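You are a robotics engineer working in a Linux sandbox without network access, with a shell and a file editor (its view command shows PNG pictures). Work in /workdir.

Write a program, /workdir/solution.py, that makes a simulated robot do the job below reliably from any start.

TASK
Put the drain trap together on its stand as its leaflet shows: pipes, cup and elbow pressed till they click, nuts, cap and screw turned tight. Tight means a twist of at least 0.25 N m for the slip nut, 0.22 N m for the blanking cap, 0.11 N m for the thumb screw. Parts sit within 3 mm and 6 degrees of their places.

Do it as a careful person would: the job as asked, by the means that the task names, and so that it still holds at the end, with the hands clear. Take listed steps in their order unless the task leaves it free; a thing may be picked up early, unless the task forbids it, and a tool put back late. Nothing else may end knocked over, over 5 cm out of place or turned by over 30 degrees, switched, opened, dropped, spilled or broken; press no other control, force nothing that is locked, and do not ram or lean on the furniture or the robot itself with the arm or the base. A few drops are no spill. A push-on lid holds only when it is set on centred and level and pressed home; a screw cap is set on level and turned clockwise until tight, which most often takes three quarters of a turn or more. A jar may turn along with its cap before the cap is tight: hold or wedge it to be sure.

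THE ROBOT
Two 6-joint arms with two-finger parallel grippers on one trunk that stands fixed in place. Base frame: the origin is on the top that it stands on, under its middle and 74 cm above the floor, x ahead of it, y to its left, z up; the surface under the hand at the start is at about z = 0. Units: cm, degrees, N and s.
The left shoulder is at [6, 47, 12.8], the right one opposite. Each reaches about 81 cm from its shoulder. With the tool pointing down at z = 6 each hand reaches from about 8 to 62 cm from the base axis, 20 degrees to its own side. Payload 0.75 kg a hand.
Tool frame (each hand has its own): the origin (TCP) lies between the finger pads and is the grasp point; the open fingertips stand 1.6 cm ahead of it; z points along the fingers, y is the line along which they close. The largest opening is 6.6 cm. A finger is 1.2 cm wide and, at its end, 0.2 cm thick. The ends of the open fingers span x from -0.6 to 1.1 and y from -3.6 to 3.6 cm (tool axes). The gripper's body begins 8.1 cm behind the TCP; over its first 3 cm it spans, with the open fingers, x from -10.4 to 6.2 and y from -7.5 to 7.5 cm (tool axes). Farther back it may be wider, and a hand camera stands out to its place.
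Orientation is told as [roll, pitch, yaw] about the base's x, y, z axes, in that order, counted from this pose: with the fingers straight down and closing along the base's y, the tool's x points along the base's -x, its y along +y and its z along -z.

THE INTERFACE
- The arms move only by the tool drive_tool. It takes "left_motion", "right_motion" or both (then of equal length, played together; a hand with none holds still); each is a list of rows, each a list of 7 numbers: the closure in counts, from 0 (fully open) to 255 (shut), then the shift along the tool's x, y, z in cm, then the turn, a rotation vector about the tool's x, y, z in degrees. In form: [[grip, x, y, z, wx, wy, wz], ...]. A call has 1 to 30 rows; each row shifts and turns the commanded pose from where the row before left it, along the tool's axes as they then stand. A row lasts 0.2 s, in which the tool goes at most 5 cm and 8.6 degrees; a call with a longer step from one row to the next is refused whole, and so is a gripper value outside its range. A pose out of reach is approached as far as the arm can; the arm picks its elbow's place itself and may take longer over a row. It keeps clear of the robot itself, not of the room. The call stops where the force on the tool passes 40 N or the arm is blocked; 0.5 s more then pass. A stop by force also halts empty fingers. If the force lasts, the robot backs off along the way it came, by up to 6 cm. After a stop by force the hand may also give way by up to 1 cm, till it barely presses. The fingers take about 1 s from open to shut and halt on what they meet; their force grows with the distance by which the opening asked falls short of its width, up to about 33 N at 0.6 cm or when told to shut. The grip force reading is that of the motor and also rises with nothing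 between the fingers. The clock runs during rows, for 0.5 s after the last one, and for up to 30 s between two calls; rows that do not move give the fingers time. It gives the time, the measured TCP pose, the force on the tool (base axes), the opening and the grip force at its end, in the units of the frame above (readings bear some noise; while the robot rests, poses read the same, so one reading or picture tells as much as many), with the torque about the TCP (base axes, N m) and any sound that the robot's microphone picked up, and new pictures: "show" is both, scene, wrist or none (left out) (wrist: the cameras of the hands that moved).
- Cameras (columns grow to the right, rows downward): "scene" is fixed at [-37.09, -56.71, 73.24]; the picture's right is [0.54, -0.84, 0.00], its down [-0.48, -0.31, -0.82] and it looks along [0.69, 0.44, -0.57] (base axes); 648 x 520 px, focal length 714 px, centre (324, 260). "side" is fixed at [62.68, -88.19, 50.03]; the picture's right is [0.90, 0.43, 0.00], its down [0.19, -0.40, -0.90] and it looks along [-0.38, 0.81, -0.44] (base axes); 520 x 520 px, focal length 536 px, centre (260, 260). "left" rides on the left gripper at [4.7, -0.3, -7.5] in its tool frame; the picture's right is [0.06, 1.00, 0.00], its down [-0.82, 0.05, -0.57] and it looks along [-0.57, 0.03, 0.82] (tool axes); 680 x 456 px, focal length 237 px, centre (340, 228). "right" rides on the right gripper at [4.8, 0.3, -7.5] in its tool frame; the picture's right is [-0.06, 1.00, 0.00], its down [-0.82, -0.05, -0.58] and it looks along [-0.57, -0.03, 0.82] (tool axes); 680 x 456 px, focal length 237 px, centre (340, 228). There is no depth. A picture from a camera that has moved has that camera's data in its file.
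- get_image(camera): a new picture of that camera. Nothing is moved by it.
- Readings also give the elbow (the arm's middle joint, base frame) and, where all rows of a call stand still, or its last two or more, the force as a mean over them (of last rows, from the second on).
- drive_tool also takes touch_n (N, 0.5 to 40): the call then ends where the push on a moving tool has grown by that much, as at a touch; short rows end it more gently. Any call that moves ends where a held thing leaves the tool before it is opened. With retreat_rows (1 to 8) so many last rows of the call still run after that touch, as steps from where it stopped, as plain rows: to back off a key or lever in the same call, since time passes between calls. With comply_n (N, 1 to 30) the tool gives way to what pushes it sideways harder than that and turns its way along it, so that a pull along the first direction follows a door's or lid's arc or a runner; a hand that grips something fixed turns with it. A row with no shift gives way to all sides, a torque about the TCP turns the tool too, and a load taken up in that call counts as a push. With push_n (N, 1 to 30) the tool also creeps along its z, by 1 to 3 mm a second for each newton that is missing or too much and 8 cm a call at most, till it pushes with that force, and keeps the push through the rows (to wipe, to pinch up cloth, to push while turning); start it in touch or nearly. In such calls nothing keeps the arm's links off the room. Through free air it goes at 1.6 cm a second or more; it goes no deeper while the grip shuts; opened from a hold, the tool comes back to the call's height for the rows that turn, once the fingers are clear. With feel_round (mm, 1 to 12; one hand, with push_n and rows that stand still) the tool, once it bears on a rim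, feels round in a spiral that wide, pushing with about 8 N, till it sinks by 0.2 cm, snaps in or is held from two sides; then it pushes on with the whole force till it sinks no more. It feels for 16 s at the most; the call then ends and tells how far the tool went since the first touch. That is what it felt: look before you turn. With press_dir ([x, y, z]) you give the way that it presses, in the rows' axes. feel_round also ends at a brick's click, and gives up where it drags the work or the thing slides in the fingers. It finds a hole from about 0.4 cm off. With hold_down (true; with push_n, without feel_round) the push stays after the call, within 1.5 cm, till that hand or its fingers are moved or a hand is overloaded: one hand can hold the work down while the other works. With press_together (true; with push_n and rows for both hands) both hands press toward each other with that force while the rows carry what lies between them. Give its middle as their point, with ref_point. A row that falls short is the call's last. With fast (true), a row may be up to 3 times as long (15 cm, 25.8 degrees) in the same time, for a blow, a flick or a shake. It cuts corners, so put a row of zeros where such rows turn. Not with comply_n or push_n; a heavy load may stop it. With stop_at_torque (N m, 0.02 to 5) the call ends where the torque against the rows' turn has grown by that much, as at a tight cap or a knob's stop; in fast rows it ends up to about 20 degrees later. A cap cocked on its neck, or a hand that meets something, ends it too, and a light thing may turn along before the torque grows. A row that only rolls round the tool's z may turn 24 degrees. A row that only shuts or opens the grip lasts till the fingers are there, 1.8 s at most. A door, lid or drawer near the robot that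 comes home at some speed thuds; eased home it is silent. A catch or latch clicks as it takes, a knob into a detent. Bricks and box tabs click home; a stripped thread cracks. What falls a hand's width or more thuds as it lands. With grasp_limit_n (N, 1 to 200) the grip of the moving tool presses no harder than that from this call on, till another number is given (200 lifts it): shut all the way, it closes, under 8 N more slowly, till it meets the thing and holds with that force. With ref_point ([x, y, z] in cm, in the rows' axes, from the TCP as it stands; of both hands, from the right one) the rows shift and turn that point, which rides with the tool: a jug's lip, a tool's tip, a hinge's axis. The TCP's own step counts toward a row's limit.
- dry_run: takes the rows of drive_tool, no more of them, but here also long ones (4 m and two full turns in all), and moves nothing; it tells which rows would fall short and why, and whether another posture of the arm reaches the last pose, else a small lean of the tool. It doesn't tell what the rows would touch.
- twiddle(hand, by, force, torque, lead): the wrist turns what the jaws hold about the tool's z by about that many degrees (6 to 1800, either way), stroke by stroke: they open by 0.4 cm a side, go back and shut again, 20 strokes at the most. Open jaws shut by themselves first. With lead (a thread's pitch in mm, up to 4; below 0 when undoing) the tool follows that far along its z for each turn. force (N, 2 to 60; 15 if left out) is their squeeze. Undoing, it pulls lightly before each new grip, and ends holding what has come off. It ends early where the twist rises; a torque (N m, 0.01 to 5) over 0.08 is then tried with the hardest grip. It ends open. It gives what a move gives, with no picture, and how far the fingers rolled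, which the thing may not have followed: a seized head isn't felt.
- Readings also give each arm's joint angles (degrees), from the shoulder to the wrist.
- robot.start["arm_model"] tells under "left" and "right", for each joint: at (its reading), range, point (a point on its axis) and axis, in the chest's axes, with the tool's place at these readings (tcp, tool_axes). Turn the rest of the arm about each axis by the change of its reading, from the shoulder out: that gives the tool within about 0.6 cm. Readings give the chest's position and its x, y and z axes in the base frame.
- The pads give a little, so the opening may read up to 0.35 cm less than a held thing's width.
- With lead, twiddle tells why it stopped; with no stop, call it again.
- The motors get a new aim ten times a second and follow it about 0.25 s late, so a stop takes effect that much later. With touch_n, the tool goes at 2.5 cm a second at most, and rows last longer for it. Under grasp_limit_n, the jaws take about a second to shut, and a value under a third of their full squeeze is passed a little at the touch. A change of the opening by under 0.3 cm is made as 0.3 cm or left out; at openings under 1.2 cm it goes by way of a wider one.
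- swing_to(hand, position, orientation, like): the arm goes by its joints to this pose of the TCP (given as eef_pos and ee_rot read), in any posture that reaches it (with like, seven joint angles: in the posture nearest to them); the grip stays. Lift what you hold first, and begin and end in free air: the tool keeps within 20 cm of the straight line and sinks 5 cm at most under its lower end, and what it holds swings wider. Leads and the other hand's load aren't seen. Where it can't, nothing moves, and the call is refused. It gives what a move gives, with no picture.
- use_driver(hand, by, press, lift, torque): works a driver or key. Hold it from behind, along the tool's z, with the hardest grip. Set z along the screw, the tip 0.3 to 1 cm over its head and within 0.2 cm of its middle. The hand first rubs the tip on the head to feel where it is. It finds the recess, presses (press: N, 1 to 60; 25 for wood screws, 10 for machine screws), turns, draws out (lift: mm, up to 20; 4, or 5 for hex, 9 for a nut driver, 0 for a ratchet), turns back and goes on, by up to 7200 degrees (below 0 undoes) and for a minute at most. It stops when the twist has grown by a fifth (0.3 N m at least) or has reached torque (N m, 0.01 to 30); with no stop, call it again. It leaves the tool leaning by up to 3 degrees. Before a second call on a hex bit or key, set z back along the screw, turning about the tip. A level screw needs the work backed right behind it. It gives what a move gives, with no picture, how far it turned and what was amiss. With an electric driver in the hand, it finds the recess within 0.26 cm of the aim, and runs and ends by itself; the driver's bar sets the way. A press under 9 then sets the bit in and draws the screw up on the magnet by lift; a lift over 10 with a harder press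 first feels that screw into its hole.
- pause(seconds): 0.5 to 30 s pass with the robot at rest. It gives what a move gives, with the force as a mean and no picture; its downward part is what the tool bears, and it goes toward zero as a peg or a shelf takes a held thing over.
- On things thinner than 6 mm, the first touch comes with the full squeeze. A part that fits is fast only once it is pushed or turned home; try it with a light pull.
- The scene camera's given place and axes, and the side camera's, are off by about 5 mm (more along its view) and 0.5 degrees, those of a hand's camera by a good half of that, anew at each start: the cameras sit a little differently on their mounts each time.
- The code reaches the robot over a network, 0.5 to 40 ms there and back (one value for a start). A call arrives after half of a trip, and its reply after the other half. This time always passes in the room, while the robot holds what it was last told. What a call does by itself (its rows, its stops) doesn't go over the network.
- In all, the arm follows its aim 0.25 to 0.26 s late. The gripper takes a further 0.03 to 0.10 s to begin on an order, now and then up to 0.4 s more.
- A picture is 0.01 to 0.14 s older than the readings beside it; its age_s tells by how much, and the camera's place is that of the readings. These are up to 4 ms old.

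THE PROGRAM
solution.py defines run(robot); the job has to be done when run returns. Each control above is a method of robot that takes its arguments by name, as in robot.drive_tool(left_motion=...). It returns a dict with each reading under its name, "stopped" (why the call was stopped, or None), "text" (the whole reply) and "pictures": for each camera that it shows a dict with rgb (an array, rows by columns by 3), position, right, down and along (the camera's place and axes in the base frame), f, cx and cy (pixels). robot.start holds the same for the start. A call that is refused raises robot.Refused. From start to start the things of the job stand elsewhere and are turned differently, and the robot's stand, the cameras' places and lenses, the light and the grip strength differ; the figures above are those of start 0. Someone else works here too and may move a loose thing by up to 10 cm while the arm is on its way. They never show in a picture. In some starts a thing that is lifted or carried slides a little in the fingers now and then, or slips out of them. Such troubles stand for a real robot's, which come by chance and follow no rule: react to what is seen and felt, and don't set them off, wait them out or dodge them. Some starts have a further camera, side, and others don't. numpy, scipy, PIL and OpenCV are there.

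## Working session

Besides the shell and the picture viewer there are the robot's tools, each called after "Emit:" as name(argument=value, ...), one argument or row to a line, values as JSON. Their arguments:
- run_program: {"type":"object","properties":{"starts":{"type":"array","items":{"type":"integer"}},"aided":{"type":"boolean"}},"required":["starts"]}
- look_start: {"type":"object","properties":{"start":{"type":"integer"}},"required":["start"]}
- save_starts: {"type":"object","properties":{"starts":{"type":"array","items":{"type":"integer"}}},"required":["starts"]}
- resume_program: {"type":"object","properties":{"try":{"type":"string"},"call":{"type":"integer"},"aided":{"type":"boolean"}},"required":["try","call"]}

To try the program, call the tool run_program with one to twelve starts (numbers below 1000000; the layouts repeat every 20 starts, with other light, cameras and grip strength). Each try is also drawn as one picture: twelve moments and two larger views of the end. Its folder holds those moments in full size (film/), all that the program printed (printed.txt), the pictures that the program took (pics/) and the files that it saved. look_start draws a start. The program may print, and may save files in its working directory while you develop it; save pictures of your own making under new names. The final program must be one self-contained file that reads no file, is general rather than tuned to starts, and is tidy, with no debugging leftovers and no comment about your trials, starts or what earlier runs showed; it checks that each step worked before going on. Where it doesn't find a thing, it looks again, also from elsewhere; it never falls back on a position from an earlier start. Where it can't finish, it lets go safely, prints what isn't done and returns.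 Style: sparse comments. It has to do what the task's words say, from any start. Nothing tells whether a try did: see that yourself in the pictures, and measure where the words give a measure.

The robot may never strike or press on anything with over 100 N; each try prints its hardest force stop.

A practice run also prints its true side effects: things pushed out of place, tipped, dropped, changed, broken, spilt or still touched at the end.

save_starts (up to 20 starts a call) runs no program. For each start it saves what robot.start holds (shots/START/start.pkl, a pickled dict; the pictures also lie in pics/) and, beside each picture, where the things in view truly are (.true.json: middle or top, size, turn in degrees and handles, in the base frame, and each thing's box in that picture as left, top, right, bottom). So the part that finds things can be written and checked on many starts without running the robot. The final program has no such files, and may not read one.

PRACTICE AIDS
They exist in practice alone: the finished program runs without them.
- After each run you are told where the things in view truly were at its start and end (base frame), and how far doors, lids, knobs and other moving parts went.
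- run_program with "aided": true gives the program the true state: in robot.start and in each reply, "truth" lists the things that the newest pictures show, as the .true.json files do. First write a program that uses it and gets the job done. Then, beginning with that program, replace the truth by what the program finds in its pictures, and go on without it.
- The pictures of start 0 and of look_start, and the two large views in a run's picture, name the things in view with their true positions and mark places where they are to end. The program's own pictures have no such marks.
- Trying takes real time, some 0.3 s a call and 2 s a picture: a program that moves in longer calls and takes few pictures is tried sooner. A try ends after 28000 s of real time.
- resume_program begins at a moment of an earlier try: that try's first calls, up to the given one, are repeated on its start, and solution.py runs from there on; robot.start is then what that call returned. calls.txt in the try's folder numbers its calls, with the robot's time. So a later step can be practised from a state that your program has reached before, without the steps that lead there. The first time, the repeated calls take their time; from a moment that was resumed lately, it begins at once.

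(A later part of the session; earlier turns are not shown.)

```bash
cd /workdir; python3 dev/final.py /tmp/final_check.py; sed -n 1,620p /tmp/final_check.py
```

```text
unused in edges {'eye'}
never used: ['__init__', 'run']
2322 lines, longest 173
"""Assembles the drain trap on its stand in the order of its leaflet. Units: cm, radians, N."""
import itertools
import math
import os
import re

for _name in ("OMP_NUM_THREADS", "OPENBLAS_NUM_THREADS"):
    os.environ.setdefault(_name, "1")

import cv2
import numpy as np
from scipy.optimize import linear_sum_assignment
from scipy.spatial import ConvexHull

cv2.setNumThreads(1)
DEG = math.pi / 180
EX, EY, EZ = np.eye(3)
HANDS = ("left", "right")


class Trouble(Exception):
    """A step did not work; the caller may try again."""


# ---------------------------------------------------------------- geometry

def norm(v):
    return float(np.linalg.norm(v))


def unit(v):
    return np.asarray(v, float) / max(norm(v), 1e-12)


def cross(a, b):
    return np.array([a[1] * b[2] - a[2] * b[1], a[2] * b[0] - a[0] * b[2], a[0] * b[1] - a[1] * b[0]])


def angle(a, b):
    return math.atan2(norm(cross(a, b)), float(np.dot(a, b)))


def rot(v):
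    return cv2.Rodrigues(np.asarray(v, float))[0]


def rotvec(R):
    v = np.array([R[2, 1] - R[1, 2], R[0, 2] - R[2, 0], R[1, 0] - R[0, 1]]) / 2
    c = (np.trace(R) - 1) / 2
    if c < -0.9:
        return cv2.Rodrigues(np.ascontiguousarray(R))[0].ravel()
    return unit(v) * math.atan2(norm(v), c)


def align(a, b):
    """The least rotation that takes direction a to direction b."""
    axis = cross(a, b)
    if norm(axis) < 1e-9:
        axis = cross(a, EX if abs(a[0]) < 0.8 else EY)
    return rot(unit(axis) * angle(a, b))


def pose(p=(0, 0, 0), R=None):
    T = np.eye(4)
    T[:3, 3] = p
    if R is not None:
        T[:3, :3] = R
    return T


def inv(T):
    return pose(-T[:3, :3].T @ T[:3, 3], T[:3, :3].T)


def apply(T, X):
    return np.asarray(X, float) @ T[:3, :3].T + T[:3, 3]


def shifted(T, v):
    T = T.copy()
    T[..., :3, 3] += v
    return T


def twist(d, centre):
    """The motion that turns by d[3:] about centre and shifts by d[:3]."""
    R = rot(d[3:])
    return pose(centre + d[:3] - R @ centre, R)


def untwist(T, centre):
    return np.r_[apply(T, centre) - centre, rotvec(T[:3, :3])]


def apart(A, B):
    return norm(A[:3, 3] - B[:3, 3]), norm(rotvec(A[:3, :3].T @ B[:3, :3]))


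def spread(shift, turn, R=None):
    """A pose covariance from deviations (cm and degrees) along the axes R."""
    C = np.diag(np.r_[np.ones(3) * shift, np.ones(3) * turn * DEG] ** 2)
    if R is not None:
        B = np.kron(np.eye(2), R)
        C = B @ C @ B.T
    return C


# ---------------------------------------------------------------- shapes

class Lathe:
    """A turned solid about z. Its outline lists (radius, height[, edge weight]), outside going up."""

    def __init__(self, outline, at=None):
        self.at = np.eye(4) if at is None else at
        self.weight = np.array([p[2] if len(p) > 2 else 1.0 for p in outline])
        self.a = np.array([p[:2] for p in outline], float)
        self.b = np.roll(self.a, -1, 0)
        d = self.b - self.a
        self.normal = np.c_[d[:, 1], -d[:, 0]] / np.linalg.norm(d, axis=1)[:, None]
        self.out = self.normal + np.roll(self.normal, 1, 0)
        self.real = np.maximum(self.a[:, 0], self.b[:, 0]) > 0
        a, d = self.a[self.real], d[self.real]
        dz = np.where(np.abs(d[:, 1]) < 1e-3, 1e-3, d[:, 1])
        self.slope = d[:, 0] / dz
        self.base = a[:, 0] - self.slope * a[:, 1]
        self.low, self.high = np.minimum(a[:, 1], a[:, 1] + dz), np.maximum(a[:, 1], a[:, 1] + dz)
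        self.centre = np.array([0, 0, (self.a[:, 1].min() + self.a[:, 1].max()) / 2])
        self.radius = np.hypot(self.a[:, 0], self.a[:, 1] - self.centre[2]).max() + 0.01

    def hit(self, o, d):
        k, r = self.slope, self.base + self.slope * o[2]
        dz = d[:, 2:]
        A = (d[:, :1] ** 2 + d[:, 1:2] ** 2) - (k * dz) ** 2 + 1e-12
        B = (d[:, :1] * o[0] + d[:, 1:2] * o[1]) - k * r * dz
        D = B * B - A * (o[0] ** 2 + o[1] ** 2 - r * r)
        root = np.sqrt(np.maximum(D, 0))
        best = np.full(len(d), np.inf)
        for t in ((-B - root) / A, (root - B) / A):
            z = o[2] + t * dz
            best = np.minimum(best, np.where((D > 0) & (t > 0) & (z >= self.low) & (z <= self.high), t, np.inf).min(1))
        return best

    def distance(self, P):
        a, d = self.a[self.real], (self.b - self.a)[self.real]
        r, z = np.hypot(P[:, :1], P[:, 1:2]) - a[:, 0], P[:, 2:] - a[:, 1]
        s = np.clip((r * d[:, 0] + z * d[:, 1]) / (d * d).sum(1), 0, 1)
        inside = (((z < 0) != (z < d[:, 1])) & (r < z * self.slope)).sum(1) % 2
        return np.sqrt(((r - s * d[:, 0]) ** 2 + (z - s * d[:, 1]) ** 2).min(1)) * (1 - 2 * inside)

    def skin(self, step):
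        points = []
        for a, b, n in zip(self.a, self.b, self.normal):
            count = int(norm(b - a) / step) + 1 if n[0] > 0.5 else 1
            for r, z in a + np.arange(count)[:, None] / count * (b - a):
                th = np.linspace(0, 2 * math.pi, max(int(2 * math.pi * r / step), 1), endpoint=False)
                points.append(np.c_[r * np.cos(th), r * np.sin(th), z + 0 * th])
        return apply(self.at, np.concatenate(points))

    def edges(self, eye, step):
        """Points, tangents, outward nudges and weights of the rims and of the outline seen from eye."""
        parts = []
        for (r, z), out, w in zip(self.a, self.out, self.weight):
            if r > 0 and w > 0:
                n = int(min(max(2 * math.pi * r / step, 10), 72))
                th = np.arange(n) * (2 * math.pi / n)
                c, s, one = np.cos(th), np.sin(th), np.ones(n)
                parts.append(np.stack([r * c, r * s, z * one, -s, c, 0 * one, out[0] * c, out[0] * s, out[1] * one, w * one], 1))
        rho, facing = max(math.hypot(eye[0], eye[1]), 1e-6), math.atan2(eye[1], eye[0])
        for a, b, n in zip(self.a, self.b, self.normal):
            length = math.hypot(*(b - a))
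            if n[0] < 0.2 or length < 0.5 * step or a[0] + b[0] == 0:
                continue
            c = (a[0] - n[1] * (eye[2] - a[1]) / n[0]) / rho
            if abs(c) < 1:
                m = int(min(max(length / step, 1), 30))
                rz = a + ((np.arange(m) + 0.5) / m)[:, None] * (b - a)
                t = (b - a) / length
                for th in (facing - math.acos(c), facing + math.acos(c)):
                    c1, s1 = math.cos(th), math.sin(th)
                    rest = np.tile([t[0] * c1, t[0] * s1, t[1], n[0] * c1, n[0] * s1, n[1], 1.0], (m, 1))
                    parts.append(np.column_stack([rz[:, 0] * c1, rz[:, 0] * s1, rz[:, 1], rest]))
        return np.concatenate(parts) if parts else np.zeros((0, 10))


class Box:
    """A block between two corners; top, foot and sides weight its edges."""

    def __init__(self, low, high, top=1.0, foot=0.5, sides=0.0, at=None):
        self.at = np.eye(4) if at is None else at
        self.low, self.high = np.array(low, float), np.array(high, float)
        self.weights = top, foot, sides
        self.centre = (self.low + self.high) / 2
        self.radius = norm(self.high - self.low) / 2 + 0.01

    def hit(self, o, d):
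        d = np.where(np.abs(d) < 1e-9, 1e-9, d)
        a, b = (self.low - o) / d, (self.high - o) / d
        near, far = np.minimum(a, b).max(1), np.maximum(a, b).min(1)
        return np.where((near < far) & (near > 0), near, np.inf)

    def distance(self, P):
        d = np.maximum(self.low - P, P - self.high)
        return np.linalg.norm(np.maximum(d, 0), axis=1) + np.minimum(d.max(1), 0)

    def edges(self, eye, step):
        half, parts = (self.high - self.low) / 2, []
        for i, j, k in ((0, 1, 2), (1, 0, 2), (2, 0, 1)):
            n = int(min(max(half[i] / step, 2), 1500))
            for sj in (-1, 1):
                for sk in (-1, 1):
                    w = self.weights[2 if i == 2 else 0 if sk > 0 else 1]
                    if w > 0:
                        e = np.zeros((n, 10))
                        e[:, i] = half[i] * ((np.arange(n) + 0.5) * 2 / n - 1)
                        e[:, j], e[:, k] = sj * half[j], sk * half[k]
                        e[:, :3] += self.centre
                        e[:, 3 + i], e[:, 6 + j], e[:, 6 + k], e[:, 9] = 1, sj, sk, w
                        parts.append(e)
        return np.concatenate(parts) if parts else np.zeros((0, 10))


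class Hull:
    """The convex solid round some points."""

    def __init__(self, points):
        self.at, self.centre = np.eye(4), np.mean(points, 0)
        self.radius = np.linalg.norm(points - self.centre, axis=1).max() + 0.01
        self.planes = np.unique(ConvexHull(points).equations.round(3), axis=0)

    def hit(self, o, d):
        closing = d @ self.planes[:, :3].T
        t = -(self.planes[:, :3] @ o + self.planes[:, 3]) / np.where(np.abs(closing) < 1e-9, 1e-9, closing)
        near, far = np.where(closing < 0, t, -np.inf).max(1), np.where(closing >= 0, t, np.inf).min(1)
        return np.where((near < far) & (near > 0), near, np.inf)

    def distance(self, P):
        return (P @ self.planes[:, :3].T + self.planes[:, 3]).max(1)


def rod(a, b, r, w=0.0):
    a, b = np.array(a, float), np.array(b, float)
    n = norm(b - a)
    return Lathe([(0, 0), (r, 0, w), (r, n, w), (0, n)], pose(a, align(EZ, b - a)))


def place(shapes, T):
    return [(s, T @ s.at) for s in shapes]


def cast(solids, eye, d):
    """For rays eye + t * d, the least t at which each meets one of the placed shapes."""
    t = np.full(len(d), np.inf)
    dd = np.einsum("ij,ij->i", d, d)
    for shape, T in solids:
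        c = T[:3, :3] @ shape.centre + T[:3, 3] - eye
        near = np.flatnonzero(c @ c - (d @ c) ** 2 / dd < shape.radius ** 2)
        if len(near):
            t[near] = np.minimum(t[near], shape.hit((eye - T[:3, 3]) @ T[:3, :3], d[near] @ T[:3, :3]))
    return t


def clearance(solids, P, radii=0.0, far=2.0):
    """For sets of balls P (sets, balls, 3), each set's least distance to the placed shapes, up to far."""
    flat = P.reshape(-1, 3)
    r = np.broadcast_to(radii, P.shape[:-1]).ravel()
    best, square, reach = np.full(len(flat), far), np.einsum("ij,ij->i", flat, flat), r + far
    for shape, T in solids:
        c = T[:3, :3] @ shape.centre + T[:3, 3]
        near = np.flatnonzero(square - 2 * flat @ c + c @ c < (shape.radius + reach) ** 2)
        if len(near):
            best[near] = np.minimum(best[near], shape.distance((flat[near] - T[:3, 3]) @ T[:3, :3]) - r[near])
    return best.reshape(P.shape[:-1]).min(-1)


def spread_over(T, X):
    """Points X (m, 3) under each of the poses T (n, 4, 4)."""
    return X @ np.swapaxes(T[:, :3, :3], 1, 2) + T[:, None, :3, 3]


def place_all(solids, T):
    return [(shape, T @ at) for shape, at in solids]


# ---------------------------------------------------------------- pictures and edge fitting

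class View:
    """One picture with its camera's pose T; free marks the pixels that no finger covers."""

    def __init__(self, picture, T=None):
        self.rgb = picture["rgb"]
        self.f, self.c = picture["f"], np.array([picture["cx"], picture["cy"]]) - 0.5
        if T is None:
            u, _, vt = np.linalg.svd(np.column_stack([picture[k] for k in ("right", "down", "along")]))
            T = pose(picture["position"], u @ vt)
        self.T = T
        self.free = np.zeros(self.rgb.shape[:2], np.uint8)
        self.free[2:-2, 2:-2] = 1
        self._tensor = self._maps = None
        self.ignored = ()

    @property
    def eye(self):
        return self.T[:3, 3]

    def project(self, X):
        P = (np.asarray(X) - self.eye) @ self.T[:3, :3]
        return P[..., :2] / np.maximum(P[..., 2:], 0.3) * self.f + self.c, P[..., 2]

    def rays(self, uv):
        uv = np.asarray(uv, float)
        return np.concatenate([(uv - self.c) / self.f, np.ones(uv.shape[:-1] + (1,))], -1) @ self.T[:3, :3].T

    def on_level(self, uv, z):
        d = self.rays(uv)
        return self.eye + d * (z - self.eye[2]) / np.minimum(d[..., 2:], -1e-3)

    def look_up(self, image, uv):
        ij = np.clip(np.rint(uv).astype(int), 0, [image.shape[1] - 1, image.shape[0] - 1])
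        return image[ij[..., 1], ij[..., 0]]

    def tensor(self):
        if self._tensor is None:
            img = cv2.GaussianBlur(np.sqrt(self.rgb.astype(np.float32) + 40) * 26, (0, 0), 0.6)
            gx, gy = (cv2.Scharr(img, -1, i, 1 - i, scale=1 / 32) for i in (1, 0))
            mean = np.full((1, 3), 1 / 3, np.float32)
            self._tensor = cv2.merge([cv2.transform(a * b, mean) for a, b in ((gx, gx), (gx, gy), (gy, gy))])
            for u, v in self.ignored:
                cv2.circle(self._tensor, (int(u), int(v)), 2, (0, 0, 0), -1)
        return self._tensor

    def maps(self):
        """Half-size maps of how near an edge of each of eight directions is."""
        if self._maps is None:
            J = self.tensor()
            a, b = J[..., 0] - J[..., 2], 2 * J[..., 1]
            size = np.sqrt(a * a + b * b)
            ridge = size > 0.75 * cv2.dilate(size, np.ones((3, 3), np.uint8))
            strength = (size / (size + 40) * ridge * self.free).astype(np.float32)
            a, b = a / (size + 1e-6), b / (size + 1e-6)
            maps = []
            for k in range(8):
                m = strength * np.clip(3 * (a * math.cos(k * math.pi / 4) + b * math.sin(k * math.pi / 4)) - 1.8, 0, 1)
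                m = cv2.dilate(m, np.ones((3, 3), np.uint8))[::2, ::2]
                maps.append(np.maximum(m, 0.6 * cv2.dilate(m, np.ones((3, 3), np.uint8))))
            self._maps = np.array(maps)
        return self._maps

    def lighten(self):
        self._tensor = self._maps = None

    def edges(self, solids, blockers=(), step=3.0):
        """The visible edge points of placed shapes: places, tangents and weights."""
        found = []
        for shape, T in solids:
            eye = (self.eye - T[:3, 3]) @ T[:3, :3]
            e = shape.edges(eye, step * max(norm(eye - shape.centre), 6) / self.f)
            e[:, :9] = (e[:, :9].reshape(-1, 3) @ T[:3, :3].T).reshape(-1, 9)
            e[:, :3] += T[:3, 3]
            found.append(e)
        e = np.concatenate(found)
        uv, depth = self.project(e[:, :3])
        e = e[(depth > 2) & (self.look_up(self.free, uv) > 0)]
        e = e[cast(list(solids) + list(blockers), self.eye, e[:, :3] + 0.012 * e[:, 6:9] - self.eye) > 0.999]
        return e[:, :3], e[:, 3:6], e[:, 9]

    def lines(self, X, tangent, centre):
        """Pixels, edge normals, and how the pixels move with a twist about centre."""
        uv, depth = self.project(X)
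        R = self.T[:3, :3]
        G = (R.T[None, :2] * self.f - (uv - self.c)[:, :, None] * R[:, 2]) / depth[:, None, None]
        t = np.einsum("nij,nj->ni", G, tangent)
        n = np.c_[-t[:, 1], t[:, 0]] / (np.linalg.norm(t, axis=1)[:, None] + 1e-9)
        return uv, n, np.concatenate([G, np.cross((X - centre)[:, None], G)], 2)

    def peaks(self, uv, n, reach):
        """Offsets and strengths of the four best edges along each normal."""
        d = np.arange(-reach - 1, reach + 2, dtype=np.float32)
        at = (uv[:, None] + d[:, None] * n[:, None]).astype(np.float32)
        J = cv2.remap(self.tensor(), at, None, cv2.INTER_LINEAR, borderMode=cv2.BORDER_REPLICATE)
        nx, ny = n[:, :1], n[:, 1:]
        across = J[..., 0] * nx * nx + 2 * J[..., 1] * nx * ny + J[..., 2] * ny * ny
        g = np.sqrt(np.maximum(across, 0))
        clean = np.maximum(3 * across - 2 * (J[..., 0] + J[..., 2]), 0)[:, 1:-1]
        a, b, c = g[:, :-2], g[:, 1:-1], g[:, 2:]
        strength = ((b >= a) & (b > c)) * clean / (clean + 25) * (0.6 + 0.4 * clean / (clean + 300))
        strength = strength * cv2.remap(self.free, at, None, cv2.INTER_NEAREST)[:, 1:-1]
        offset = d[1:-1] + np.clip(0.5 * (c - a) / np.maximum(2 * b - a - c, 1e-6), -0.5, 0.5)
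        best = np.argsort(-strength, 1)[:, :4]
        return np.take_along_axis(offset, best, 1), np.take_along_axis(strength, best, 1)


class Fit:
    def __init__(self, T, C=None, score=0.0, count=0, cost=0.0):
        self.T, self.C, self.score, self.count, self.cost = T, C, score, count, cost


def refine(views, edges_of, T, C, start=None, reach=6, rounds=3):
    """Moves a model from start till its edges lie on the pictures'; (T, C) is what was known before."""
    centre, info = T[:3, 3].copy(), np.linalg.inv(C)
    now = T if start is None else start
    fit = Fit(now, C)
    for left in range(rounds, 0, -1):
        rows = []
        for view in views:
            X, tangent, w = edges_of(view, now)
            if len(X):
                uv, n, G = view.lines(X, tangent, centre)
                rows.append((np.einsum("ni,nij->nj", n, G), w, *view.peaks(uv, n, 3 + (reach if left > 1 else 0))))
        if not rows:
            return Fit(now, C)
        J, w, offset, strength = (np.concatenate(a) for a in zip(*rows))
        gone, d = untwist(now @ inv(T), centre), np.zeros(6)
        widest = max(0.5 * reach * (left - 1) / max(rounds - 1, 1), 1.0)
        for sigma in np.geomspace(widest, max(0.5 * widest, 0.7), 5):
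            r = offset - (J @ d)[:, None]
            like = strength * np.exp(-0.5 * (r / sigma) ** 2)
            share = like / (0.15 + like.sum(1, keepdims=True)) * (w / (2.0 * sigma ** 2 + 1.0))[:, None]
            H = info + (J * share.sum(1)[:, None]).T @ J
            d = np.linalg.solve(H, J.T @ (share * offset).sum(1) - info @ gone)
        now = twist(d, centre) @ now
        match = (strength * np.exp(-0.5 * (offset - (J @ d)[:, None]) ** 2)).max(1)
        fit = Fit(now, np.linalg.inv(H), float(match @ w / w.sum()), float(w.sum()), float((gone + d) @ info @ (gone + d)))
    return fit


def search(views, edges_of, T, C, tries=1500, keep=3, reach=4):
    """Like refine, for a model that may lie many pixels off: samples the uncertainty first."""
    centre, rng = T[:3, 3], np.random.default_rng(0)
    root, tables = np.linalg.cholesky(C), []
    for view in views:
        X, tangent, w = edges_of(view, T)
        if len(X):
            k = np.linspace(0, len(X) - 1, min(len(X), 220)).astype(int)
            uv, n, G = view.lines(X[k], tangent[k], centre)
            way = np.rint(np.arctan2(n[:, 1], n[:, 0]) * 8 / math.pi).astype(int) % 8
            tables.append((view.maps(), way, (uv / 2 + 0.5).astype(np.float32), (G @ root / 2).astype(np.float32),
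                           w[k] * len(X) / len(k)))
    if not tables:
        return Fit(T, C)
    total = sum(t[4].sum() for t in tables)

    def merit(Z):
        value = 0
        for maps, way, uv, G, w in tables:
            ij = ((G.reshape(-1, 6) @ Z.T.astype(np.float32)).reshape(len(G), 2, -1) + uv[:, :, None]).astype(np.int32)
            value = value + w @ maps[way[:, None], np.clip(ij[:, 1], 0, maps.shape[1] - 1), np.clip(ij[:, 0], 0, maps.shape[2] - 1)]
        return value / total - 0.004 * (Z * Z).sum(1)

    G = np.concatenate([t[3] for t in tables]).reshape(-1, 6)
    value, vectors = np.linalg.eigh(G.T @ G * 2 / len(G))
    pixels = 2 * np.sqrt(np.maximum(value, 1e-9))
    Z = rng.normal(size=(tries, 6)) * np.where(pixels > 2.5, 1.2, 0) @ vectors.T
    Z[0] = 0
    for jitter in (3.0, 2.0, 1.2):
        Z = Z[np.argsort(-merit(Z))[:40]]
        steps = rng.normal(size=(400, 6)) * np.minimum(jitter / pixels, 0.5) @ vectors.T
        Z = np.r_[Z, np.repeat(Z, 10, 0) + steps]
    chosen = []
    for z in Z[np.argsort(-merit(Z))[:120]]:
        if len(chosen) < keep and all(norm((z - other) @ vectors * pixels) > 3.5 for other in chosen):
            chosen.append(z)
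    fits = [refine(views, edges_of, T, C, twist(root @ z, centre) @ T, reach) for z in chosen]
    return max(fits, key=lambda fit: fit.score - 0.003 * fit.cost)


def edges_for(shapes, blockers=(), step=3.0):
    return lambda view, T: view.edges(place(shapes, T), blockers, step)


# ---------------------------------------------------------------- the hand

# Points of one finger in tool axes, with y counted outward from its gripping face.
FINGER_EDGES = np.array([[(0.67, 0, 1.555), (0.0, 0, 1.535)], [(-0.18, 0.017, 1.26), (-2.37, 0.63, -4.77)],
                         [(0.96, -0.03, 1.49), (1.81, 1.84, -2.73)]])
FINGER_HULL = np.array([(0.85, 0, 1.58), (-0.15, 0, 1.55), (-2.7, 0.7, -5.7), (2.25, 2.4, -4.0), (1.95, 0.55, -3.85),
                        (2.55, 0.6, -5.9), (2.5, 7, -4.8), (-2.7, 7, -6.5)])


def finger_points(points, gap, side):
    return (points + [0, gap / 2, 0]) * [1, side, 1]


def finger_edges(view, T):
    X, tangent = [], []
    for side in (-1, 1):
        for (a, b), n in zip(finger_points(FINGER_EDGES, view.gap, side), (10, 40, 30)):
            X.append(np.linspace(a, b, n))
            tangent.append(np.tile(unit(b - a), (n, 1)))
    X = np.concatenate(X)
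    return apply(T, X), np.concatenate(tangent) @ T[:3, :3].T, np.ones(len(X))


def hand_view(picture, mount, tool, gap):
    view = View(picture, mount)
    for side in (-1, 1):
        hull = cv2.convexHull(np.rint(view.project(finger_points(FINGER_HULL, gap, side))[0]).astype(np.int32))
        cv2.fillConvexPoly(view.free, hull, 0)
        cv2.polylines(view.free, [hull], True, 0, 5)
    view.T = tool @ mount
    return view


# Sections of a finger: z, least and most x, least and most y.
SECTIONS = np.array([(1.56, -0.2, 0.85, 0, 0.2), (0.8, -0.45, 1.05, 0.03, 0.55), (0, -0.65, 1.25, 0.1, 0.85), (-1, -1, 1.45, 0.2, 1.3),
                     (-2, -1.4, 1.65, 0.3, 1.75), (-3.2, -1.8, 2.0, 0.4, 2.25), (-4.7, -2.4, 2.55, 0.55, 2.6), (-6.6, -2.4, 2.4, 0.55, 2.6)])
FINGER = np.array([(x, y, s[0]) for s in SECTIONS for x, y in ((s[1], s[3]), (s[2], s[3]), (s[1], s[4]), (s[2], s[4]),
                                                               ((s[1] + s[2]) / 2, s[4]))])
FINGER_SOLIDS = {side: Hull(FINGER * [1, side, 1]) for side in (-1, 1)}
BODY_SOLIDS = [Box((-2.3, -7.6, -10.6), (2.3, 7.6, -7.6)), Box((-3.6, -2.6, -22), (2.6, 2.6, -10.6)), Box((2.3, -0.8, -9.3), (6.3, 0.8, -7.2)),
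               Box((-12.3, -2.3, -15), (-3.6, 2.3, -9.9))]
BODY_BALLS = np.array([(x, y, -9.1, 2.0) for x in (-0.7, 0.7) for y in (-6.2, -4, -2, 0, 2, 4, 6.2)] + [
    (-9.2, 0, -12.4, 3.7), (-4.5, 0, -12.5, 2.4), (5.2, 0, -8.2, 1.3), (3.3, 0, -8.5, 1.1), (-0.7, 0, -12.5, 3.3), (0, 0, -16.5, 3.6),
    (0, 0, -20, 4.2)])


def hand_balls(gap):
    """Centres and radii, with a margin, of balls that cover the hand."""
    margin = 0.08 + 0.06 * (1.56 - FINGER[:, 2])
    return (np.vstack([finger_points(FINGER, gap, -1), finger_points(FINGER, gap, 1), BODY_BALLS[:, :3]]),
            np.r_[margin, margin, BODY_BALLS[:, 3] + 0.5])


def hand_solids(T, gap):
    return place(BODY_SOLIDS, T) + [(solid, T @ pose((0, side * gap / 2, 0))) for side, solid in FINGER_SOLIDS.items()]


# ---------------------------------------------------------------- arm kinematics

UPPER, FORE, WRIST = np.array([5.955, 0, 30.0]), 30.0, 19.98
LIMITS = np.array([(-75, 75), (-100, 68), (20, 138), (-170, 170), (-102, 123), (-171, 171)]) * DEG
DOWN = np.diag([-1.0, 1.0, -1.0])


def turns(axis, a):
    """Rotation matrices about one coordinate axis for an array of angles."""
    a = np.asarray(a, float)
    R = np.zeros(a.shape + (3, 3))
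    i, j = (axis + 1) % 3, (axis + 2) % 3
    R[..., axis, axis] = 1
    R[..., i, i] = R[..., j, j] = np.cos(a)
    R[..., j, i] = np.sin(a)
    R[..., i, j] = -R[..., j, i]
    return R


def chain(shoulder, q):
    """Tool poses, elbows, wrists and joint axes for joint angles q (..., 6)."""
    q = np.asarray(q, float)
    pan = turns(2, q[..., 0])
    fore = pan @ turns(1, q[..., 1] + q[..., 2])
    rolled = fore @ turns(2, q[..., 3])
    R = rolled @ turns(1, q[..., 4]) @ turns(2, q[..., 5])
    elbow = shoulder + pan @ turns(1, q[..., 1]) @ UPPER
    wrist = elbow + FORE * fore[..., 2]
    T = np.zeros(q.shape[:-1] + (4, 4))
    T[..., :3, :3], T[..., :3, 3], T[..., 3, 3] = R, wrist + WRIST * R[..., 2], 1
    axes = np.stack([pan[..., 2], pan[..., 1], pan[..., 1], fore[..., 2], rolled[..., 1], R[..., 2]], -2)
    return T, elbow, wrist, axes


def levers(shoulder, q, point):
    """The torque on each joint of a unit force that lifts a point of the tool."""
    T, elbow, wrist, axes = chain(shoulder, q)
    pivots = np.stack(np.broadcast_arrays(shoulder, shoulder, elbow, wrist, wrist, wrist), -2)
    return np.cross(axes, (T[..., :3, 3] + T[..., :3, :3] @ point)[..., None, :] - pivots)[..., 2]


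def jacobian(shoulder, q):
    T, elbow, wrist, axes = chain(shoulder, q)
    levers = T[:3, 3] - np.array([shoulder, shoulder, elbow, wrist, wrist, wrist])
    return np.c_[np.cross(axes, levers), axes].T


def solve(shoulder, T, flip=False):
    """Joint angles for tool poses T (..., 4, 4); beyond reach the elbow comes out under its limit."""
    w = T[..., :3, 3] - WRIST * T[..., :3, 2] - shoulder
    r, upper, lean = np.hypot(w[..., 0], w[..., 1]), norm(UPPER), math.atan2(UPPER[0], UPPER[2])
    bend = np.arccos(np.clip((r * r + w[..., 2] ** 2 - upper ** 2 - FORE ** 2) / (2 * upper * FORE), -1, 1))
    q0 = np.arctan2(w[..., 1], w[..., 0])
    q1 = np.arctan2(r, w[..., 2]) - np.arctan2(FORE * np.sin(bend), upper + FORE * np.cos(bend)) - lean
    R = np.swapaxes(turns(2, q0) @ turns(1, q1 + bend + lean), -1, -2) @ T[..., :3, :3]
    s = -1 if flip else 1
    return np.stack([q0, q1, bend + lean, np.arctan2(s * R[..., 1, 2], s * R[..., 0, 2]),
                     s * np.arccos(np.clip(R[..., 2, 2], -1, 1)), np.arctan2(s * R[..., 2, 1], -s * R[..., 2, 0])], -1)


# ---------------------------------------------------------------- the stand and the parts

BOARD_TOP = 0.9
INLET, OUTLET, BRANCH = np.array([0, 1.07, 10.95]), np.array([0, -7.46, 10.95]), np.array([0, 8.59, 9.48])
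BOARD = Box((-8, -34, 0), (18, 34, BOARD_TOP), 1, 0.3)
PLATE = Box((-5, -12, BOARD_TOP), (5, 12, 1.88), 1, 0.5)
SOCKET = [(0, -3.6, 0), (2.08, -3.6, 0), (2.08, -2.0, 0), (2.17, -2.0, 0.3), (2.17, -0.14), (2.06, 0, 0.4), (1.8, 0, 0.4),
          (1.64, -0.15), (1.64, -2.0, 0.4), (0, -2.0)]
SPOUT = [(0, -2.8, 0), (1.28, -2.8, 0), (1.28, -1.3, 0), (1.37, -1.25, 0), (1.37, -0.3, 0.3), (1.26, 0), (0.66, 0, 0.5),
         (0.66, 0.12, 0), (0.55, 0.23, 0.5), (0, 0.23)]
BEND = [(0, (INLET[1] + OUTLET[1]) / 2 + 4.265 * math.cos(a), 8.3 - 4.265 * math.sin(a)) for a in np.linspace(0, math.pi, 5)]
PIPEWORK = ([rod(a, b, 2.0) for a, b in zip(BEND, BEND[1:])] + [rod((0, 1, 5.6), (0, 9.4, 5.0), 1.2), rod((0, 8.6, 5), (0, 8.6, 7), 1.2),
            Box((-1.2, 7.2, 1.9), (1.2, 9.2, 4.2)), Box((-2.3, -4.6, 1.9), (2.3, -1.8, 3.6))])
MOUTHS = [Lathe(SOCKET, pose(INLET)), Lathe(SOCKET, pose(OUTLET)), Lathe(SPOUT, pose(BRANCH))]
HOLDER = Lathe([(0, 0.9, 0), (0.98, 0.9, 0.3), (0.98, 2.2, 0.5), (0, 2.2)], pose((13.55, 0.05, 0)))
PEGS = [shape for y, r, bar in ((28, 1.45, 2.2), (-28, 1.45, 2.2), (20, 1.72, 3.0), (-20, 0.5, 1.45))
        for shape in (rod((-3.5, y, 0.9), (-3.5, y, 2.1), r), Box((-4.1, y - bar, 0.9), (-2.9, y + bar, 1.8)))]
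LEAFLETS = Box((0, -64, -3), (12, 64, 29.8), at=pose((25.1, 0, 0), turns(1, math.atan(0.5))))
BASKET = Box((-10.2, -71, 0), (21.4, -44, 8.5))
TABLE, WALL = Box((-60, -120, -9), (60, 120, 0)), Box((-60, 64, 0), (60, 90, 120))
MOUTH_SOLIDS = place(MOUTHS, np.eye(4))
STAND = place([PLATE], np.eye(4)) + MOUTH_SOLIDS
LANDMARKS = place([BOARD, HOLDER], np.eye(4)) + STAND
SCREENS = place(PIPEWORK, np.eye(4))
ROOM = place(PEGS + [TABLE, WALL, LEAFLETS, BASKET, Box((-5, -66, 8), (16, -49, 12))], np.eye(4))


PEGGED = [(name, pose((-3.5, y, z))) for name, y, z in (("branch washer", -20, 2.0), ("pipe seal", 28, 2.1), ("pipe seal", -28, 2.1), ("waste gasket", 20, 2.0))]
UNSEEN = place([Box((-9, -46, 0), (27, 46, 6.5)), Box((-4, -12, 0), (4, 12, 13))], np.eye(4))


def ground(P):
    """The height of what bears a loose part, under points P."""
    x, y = P[..., 0], P[..., 1]
```

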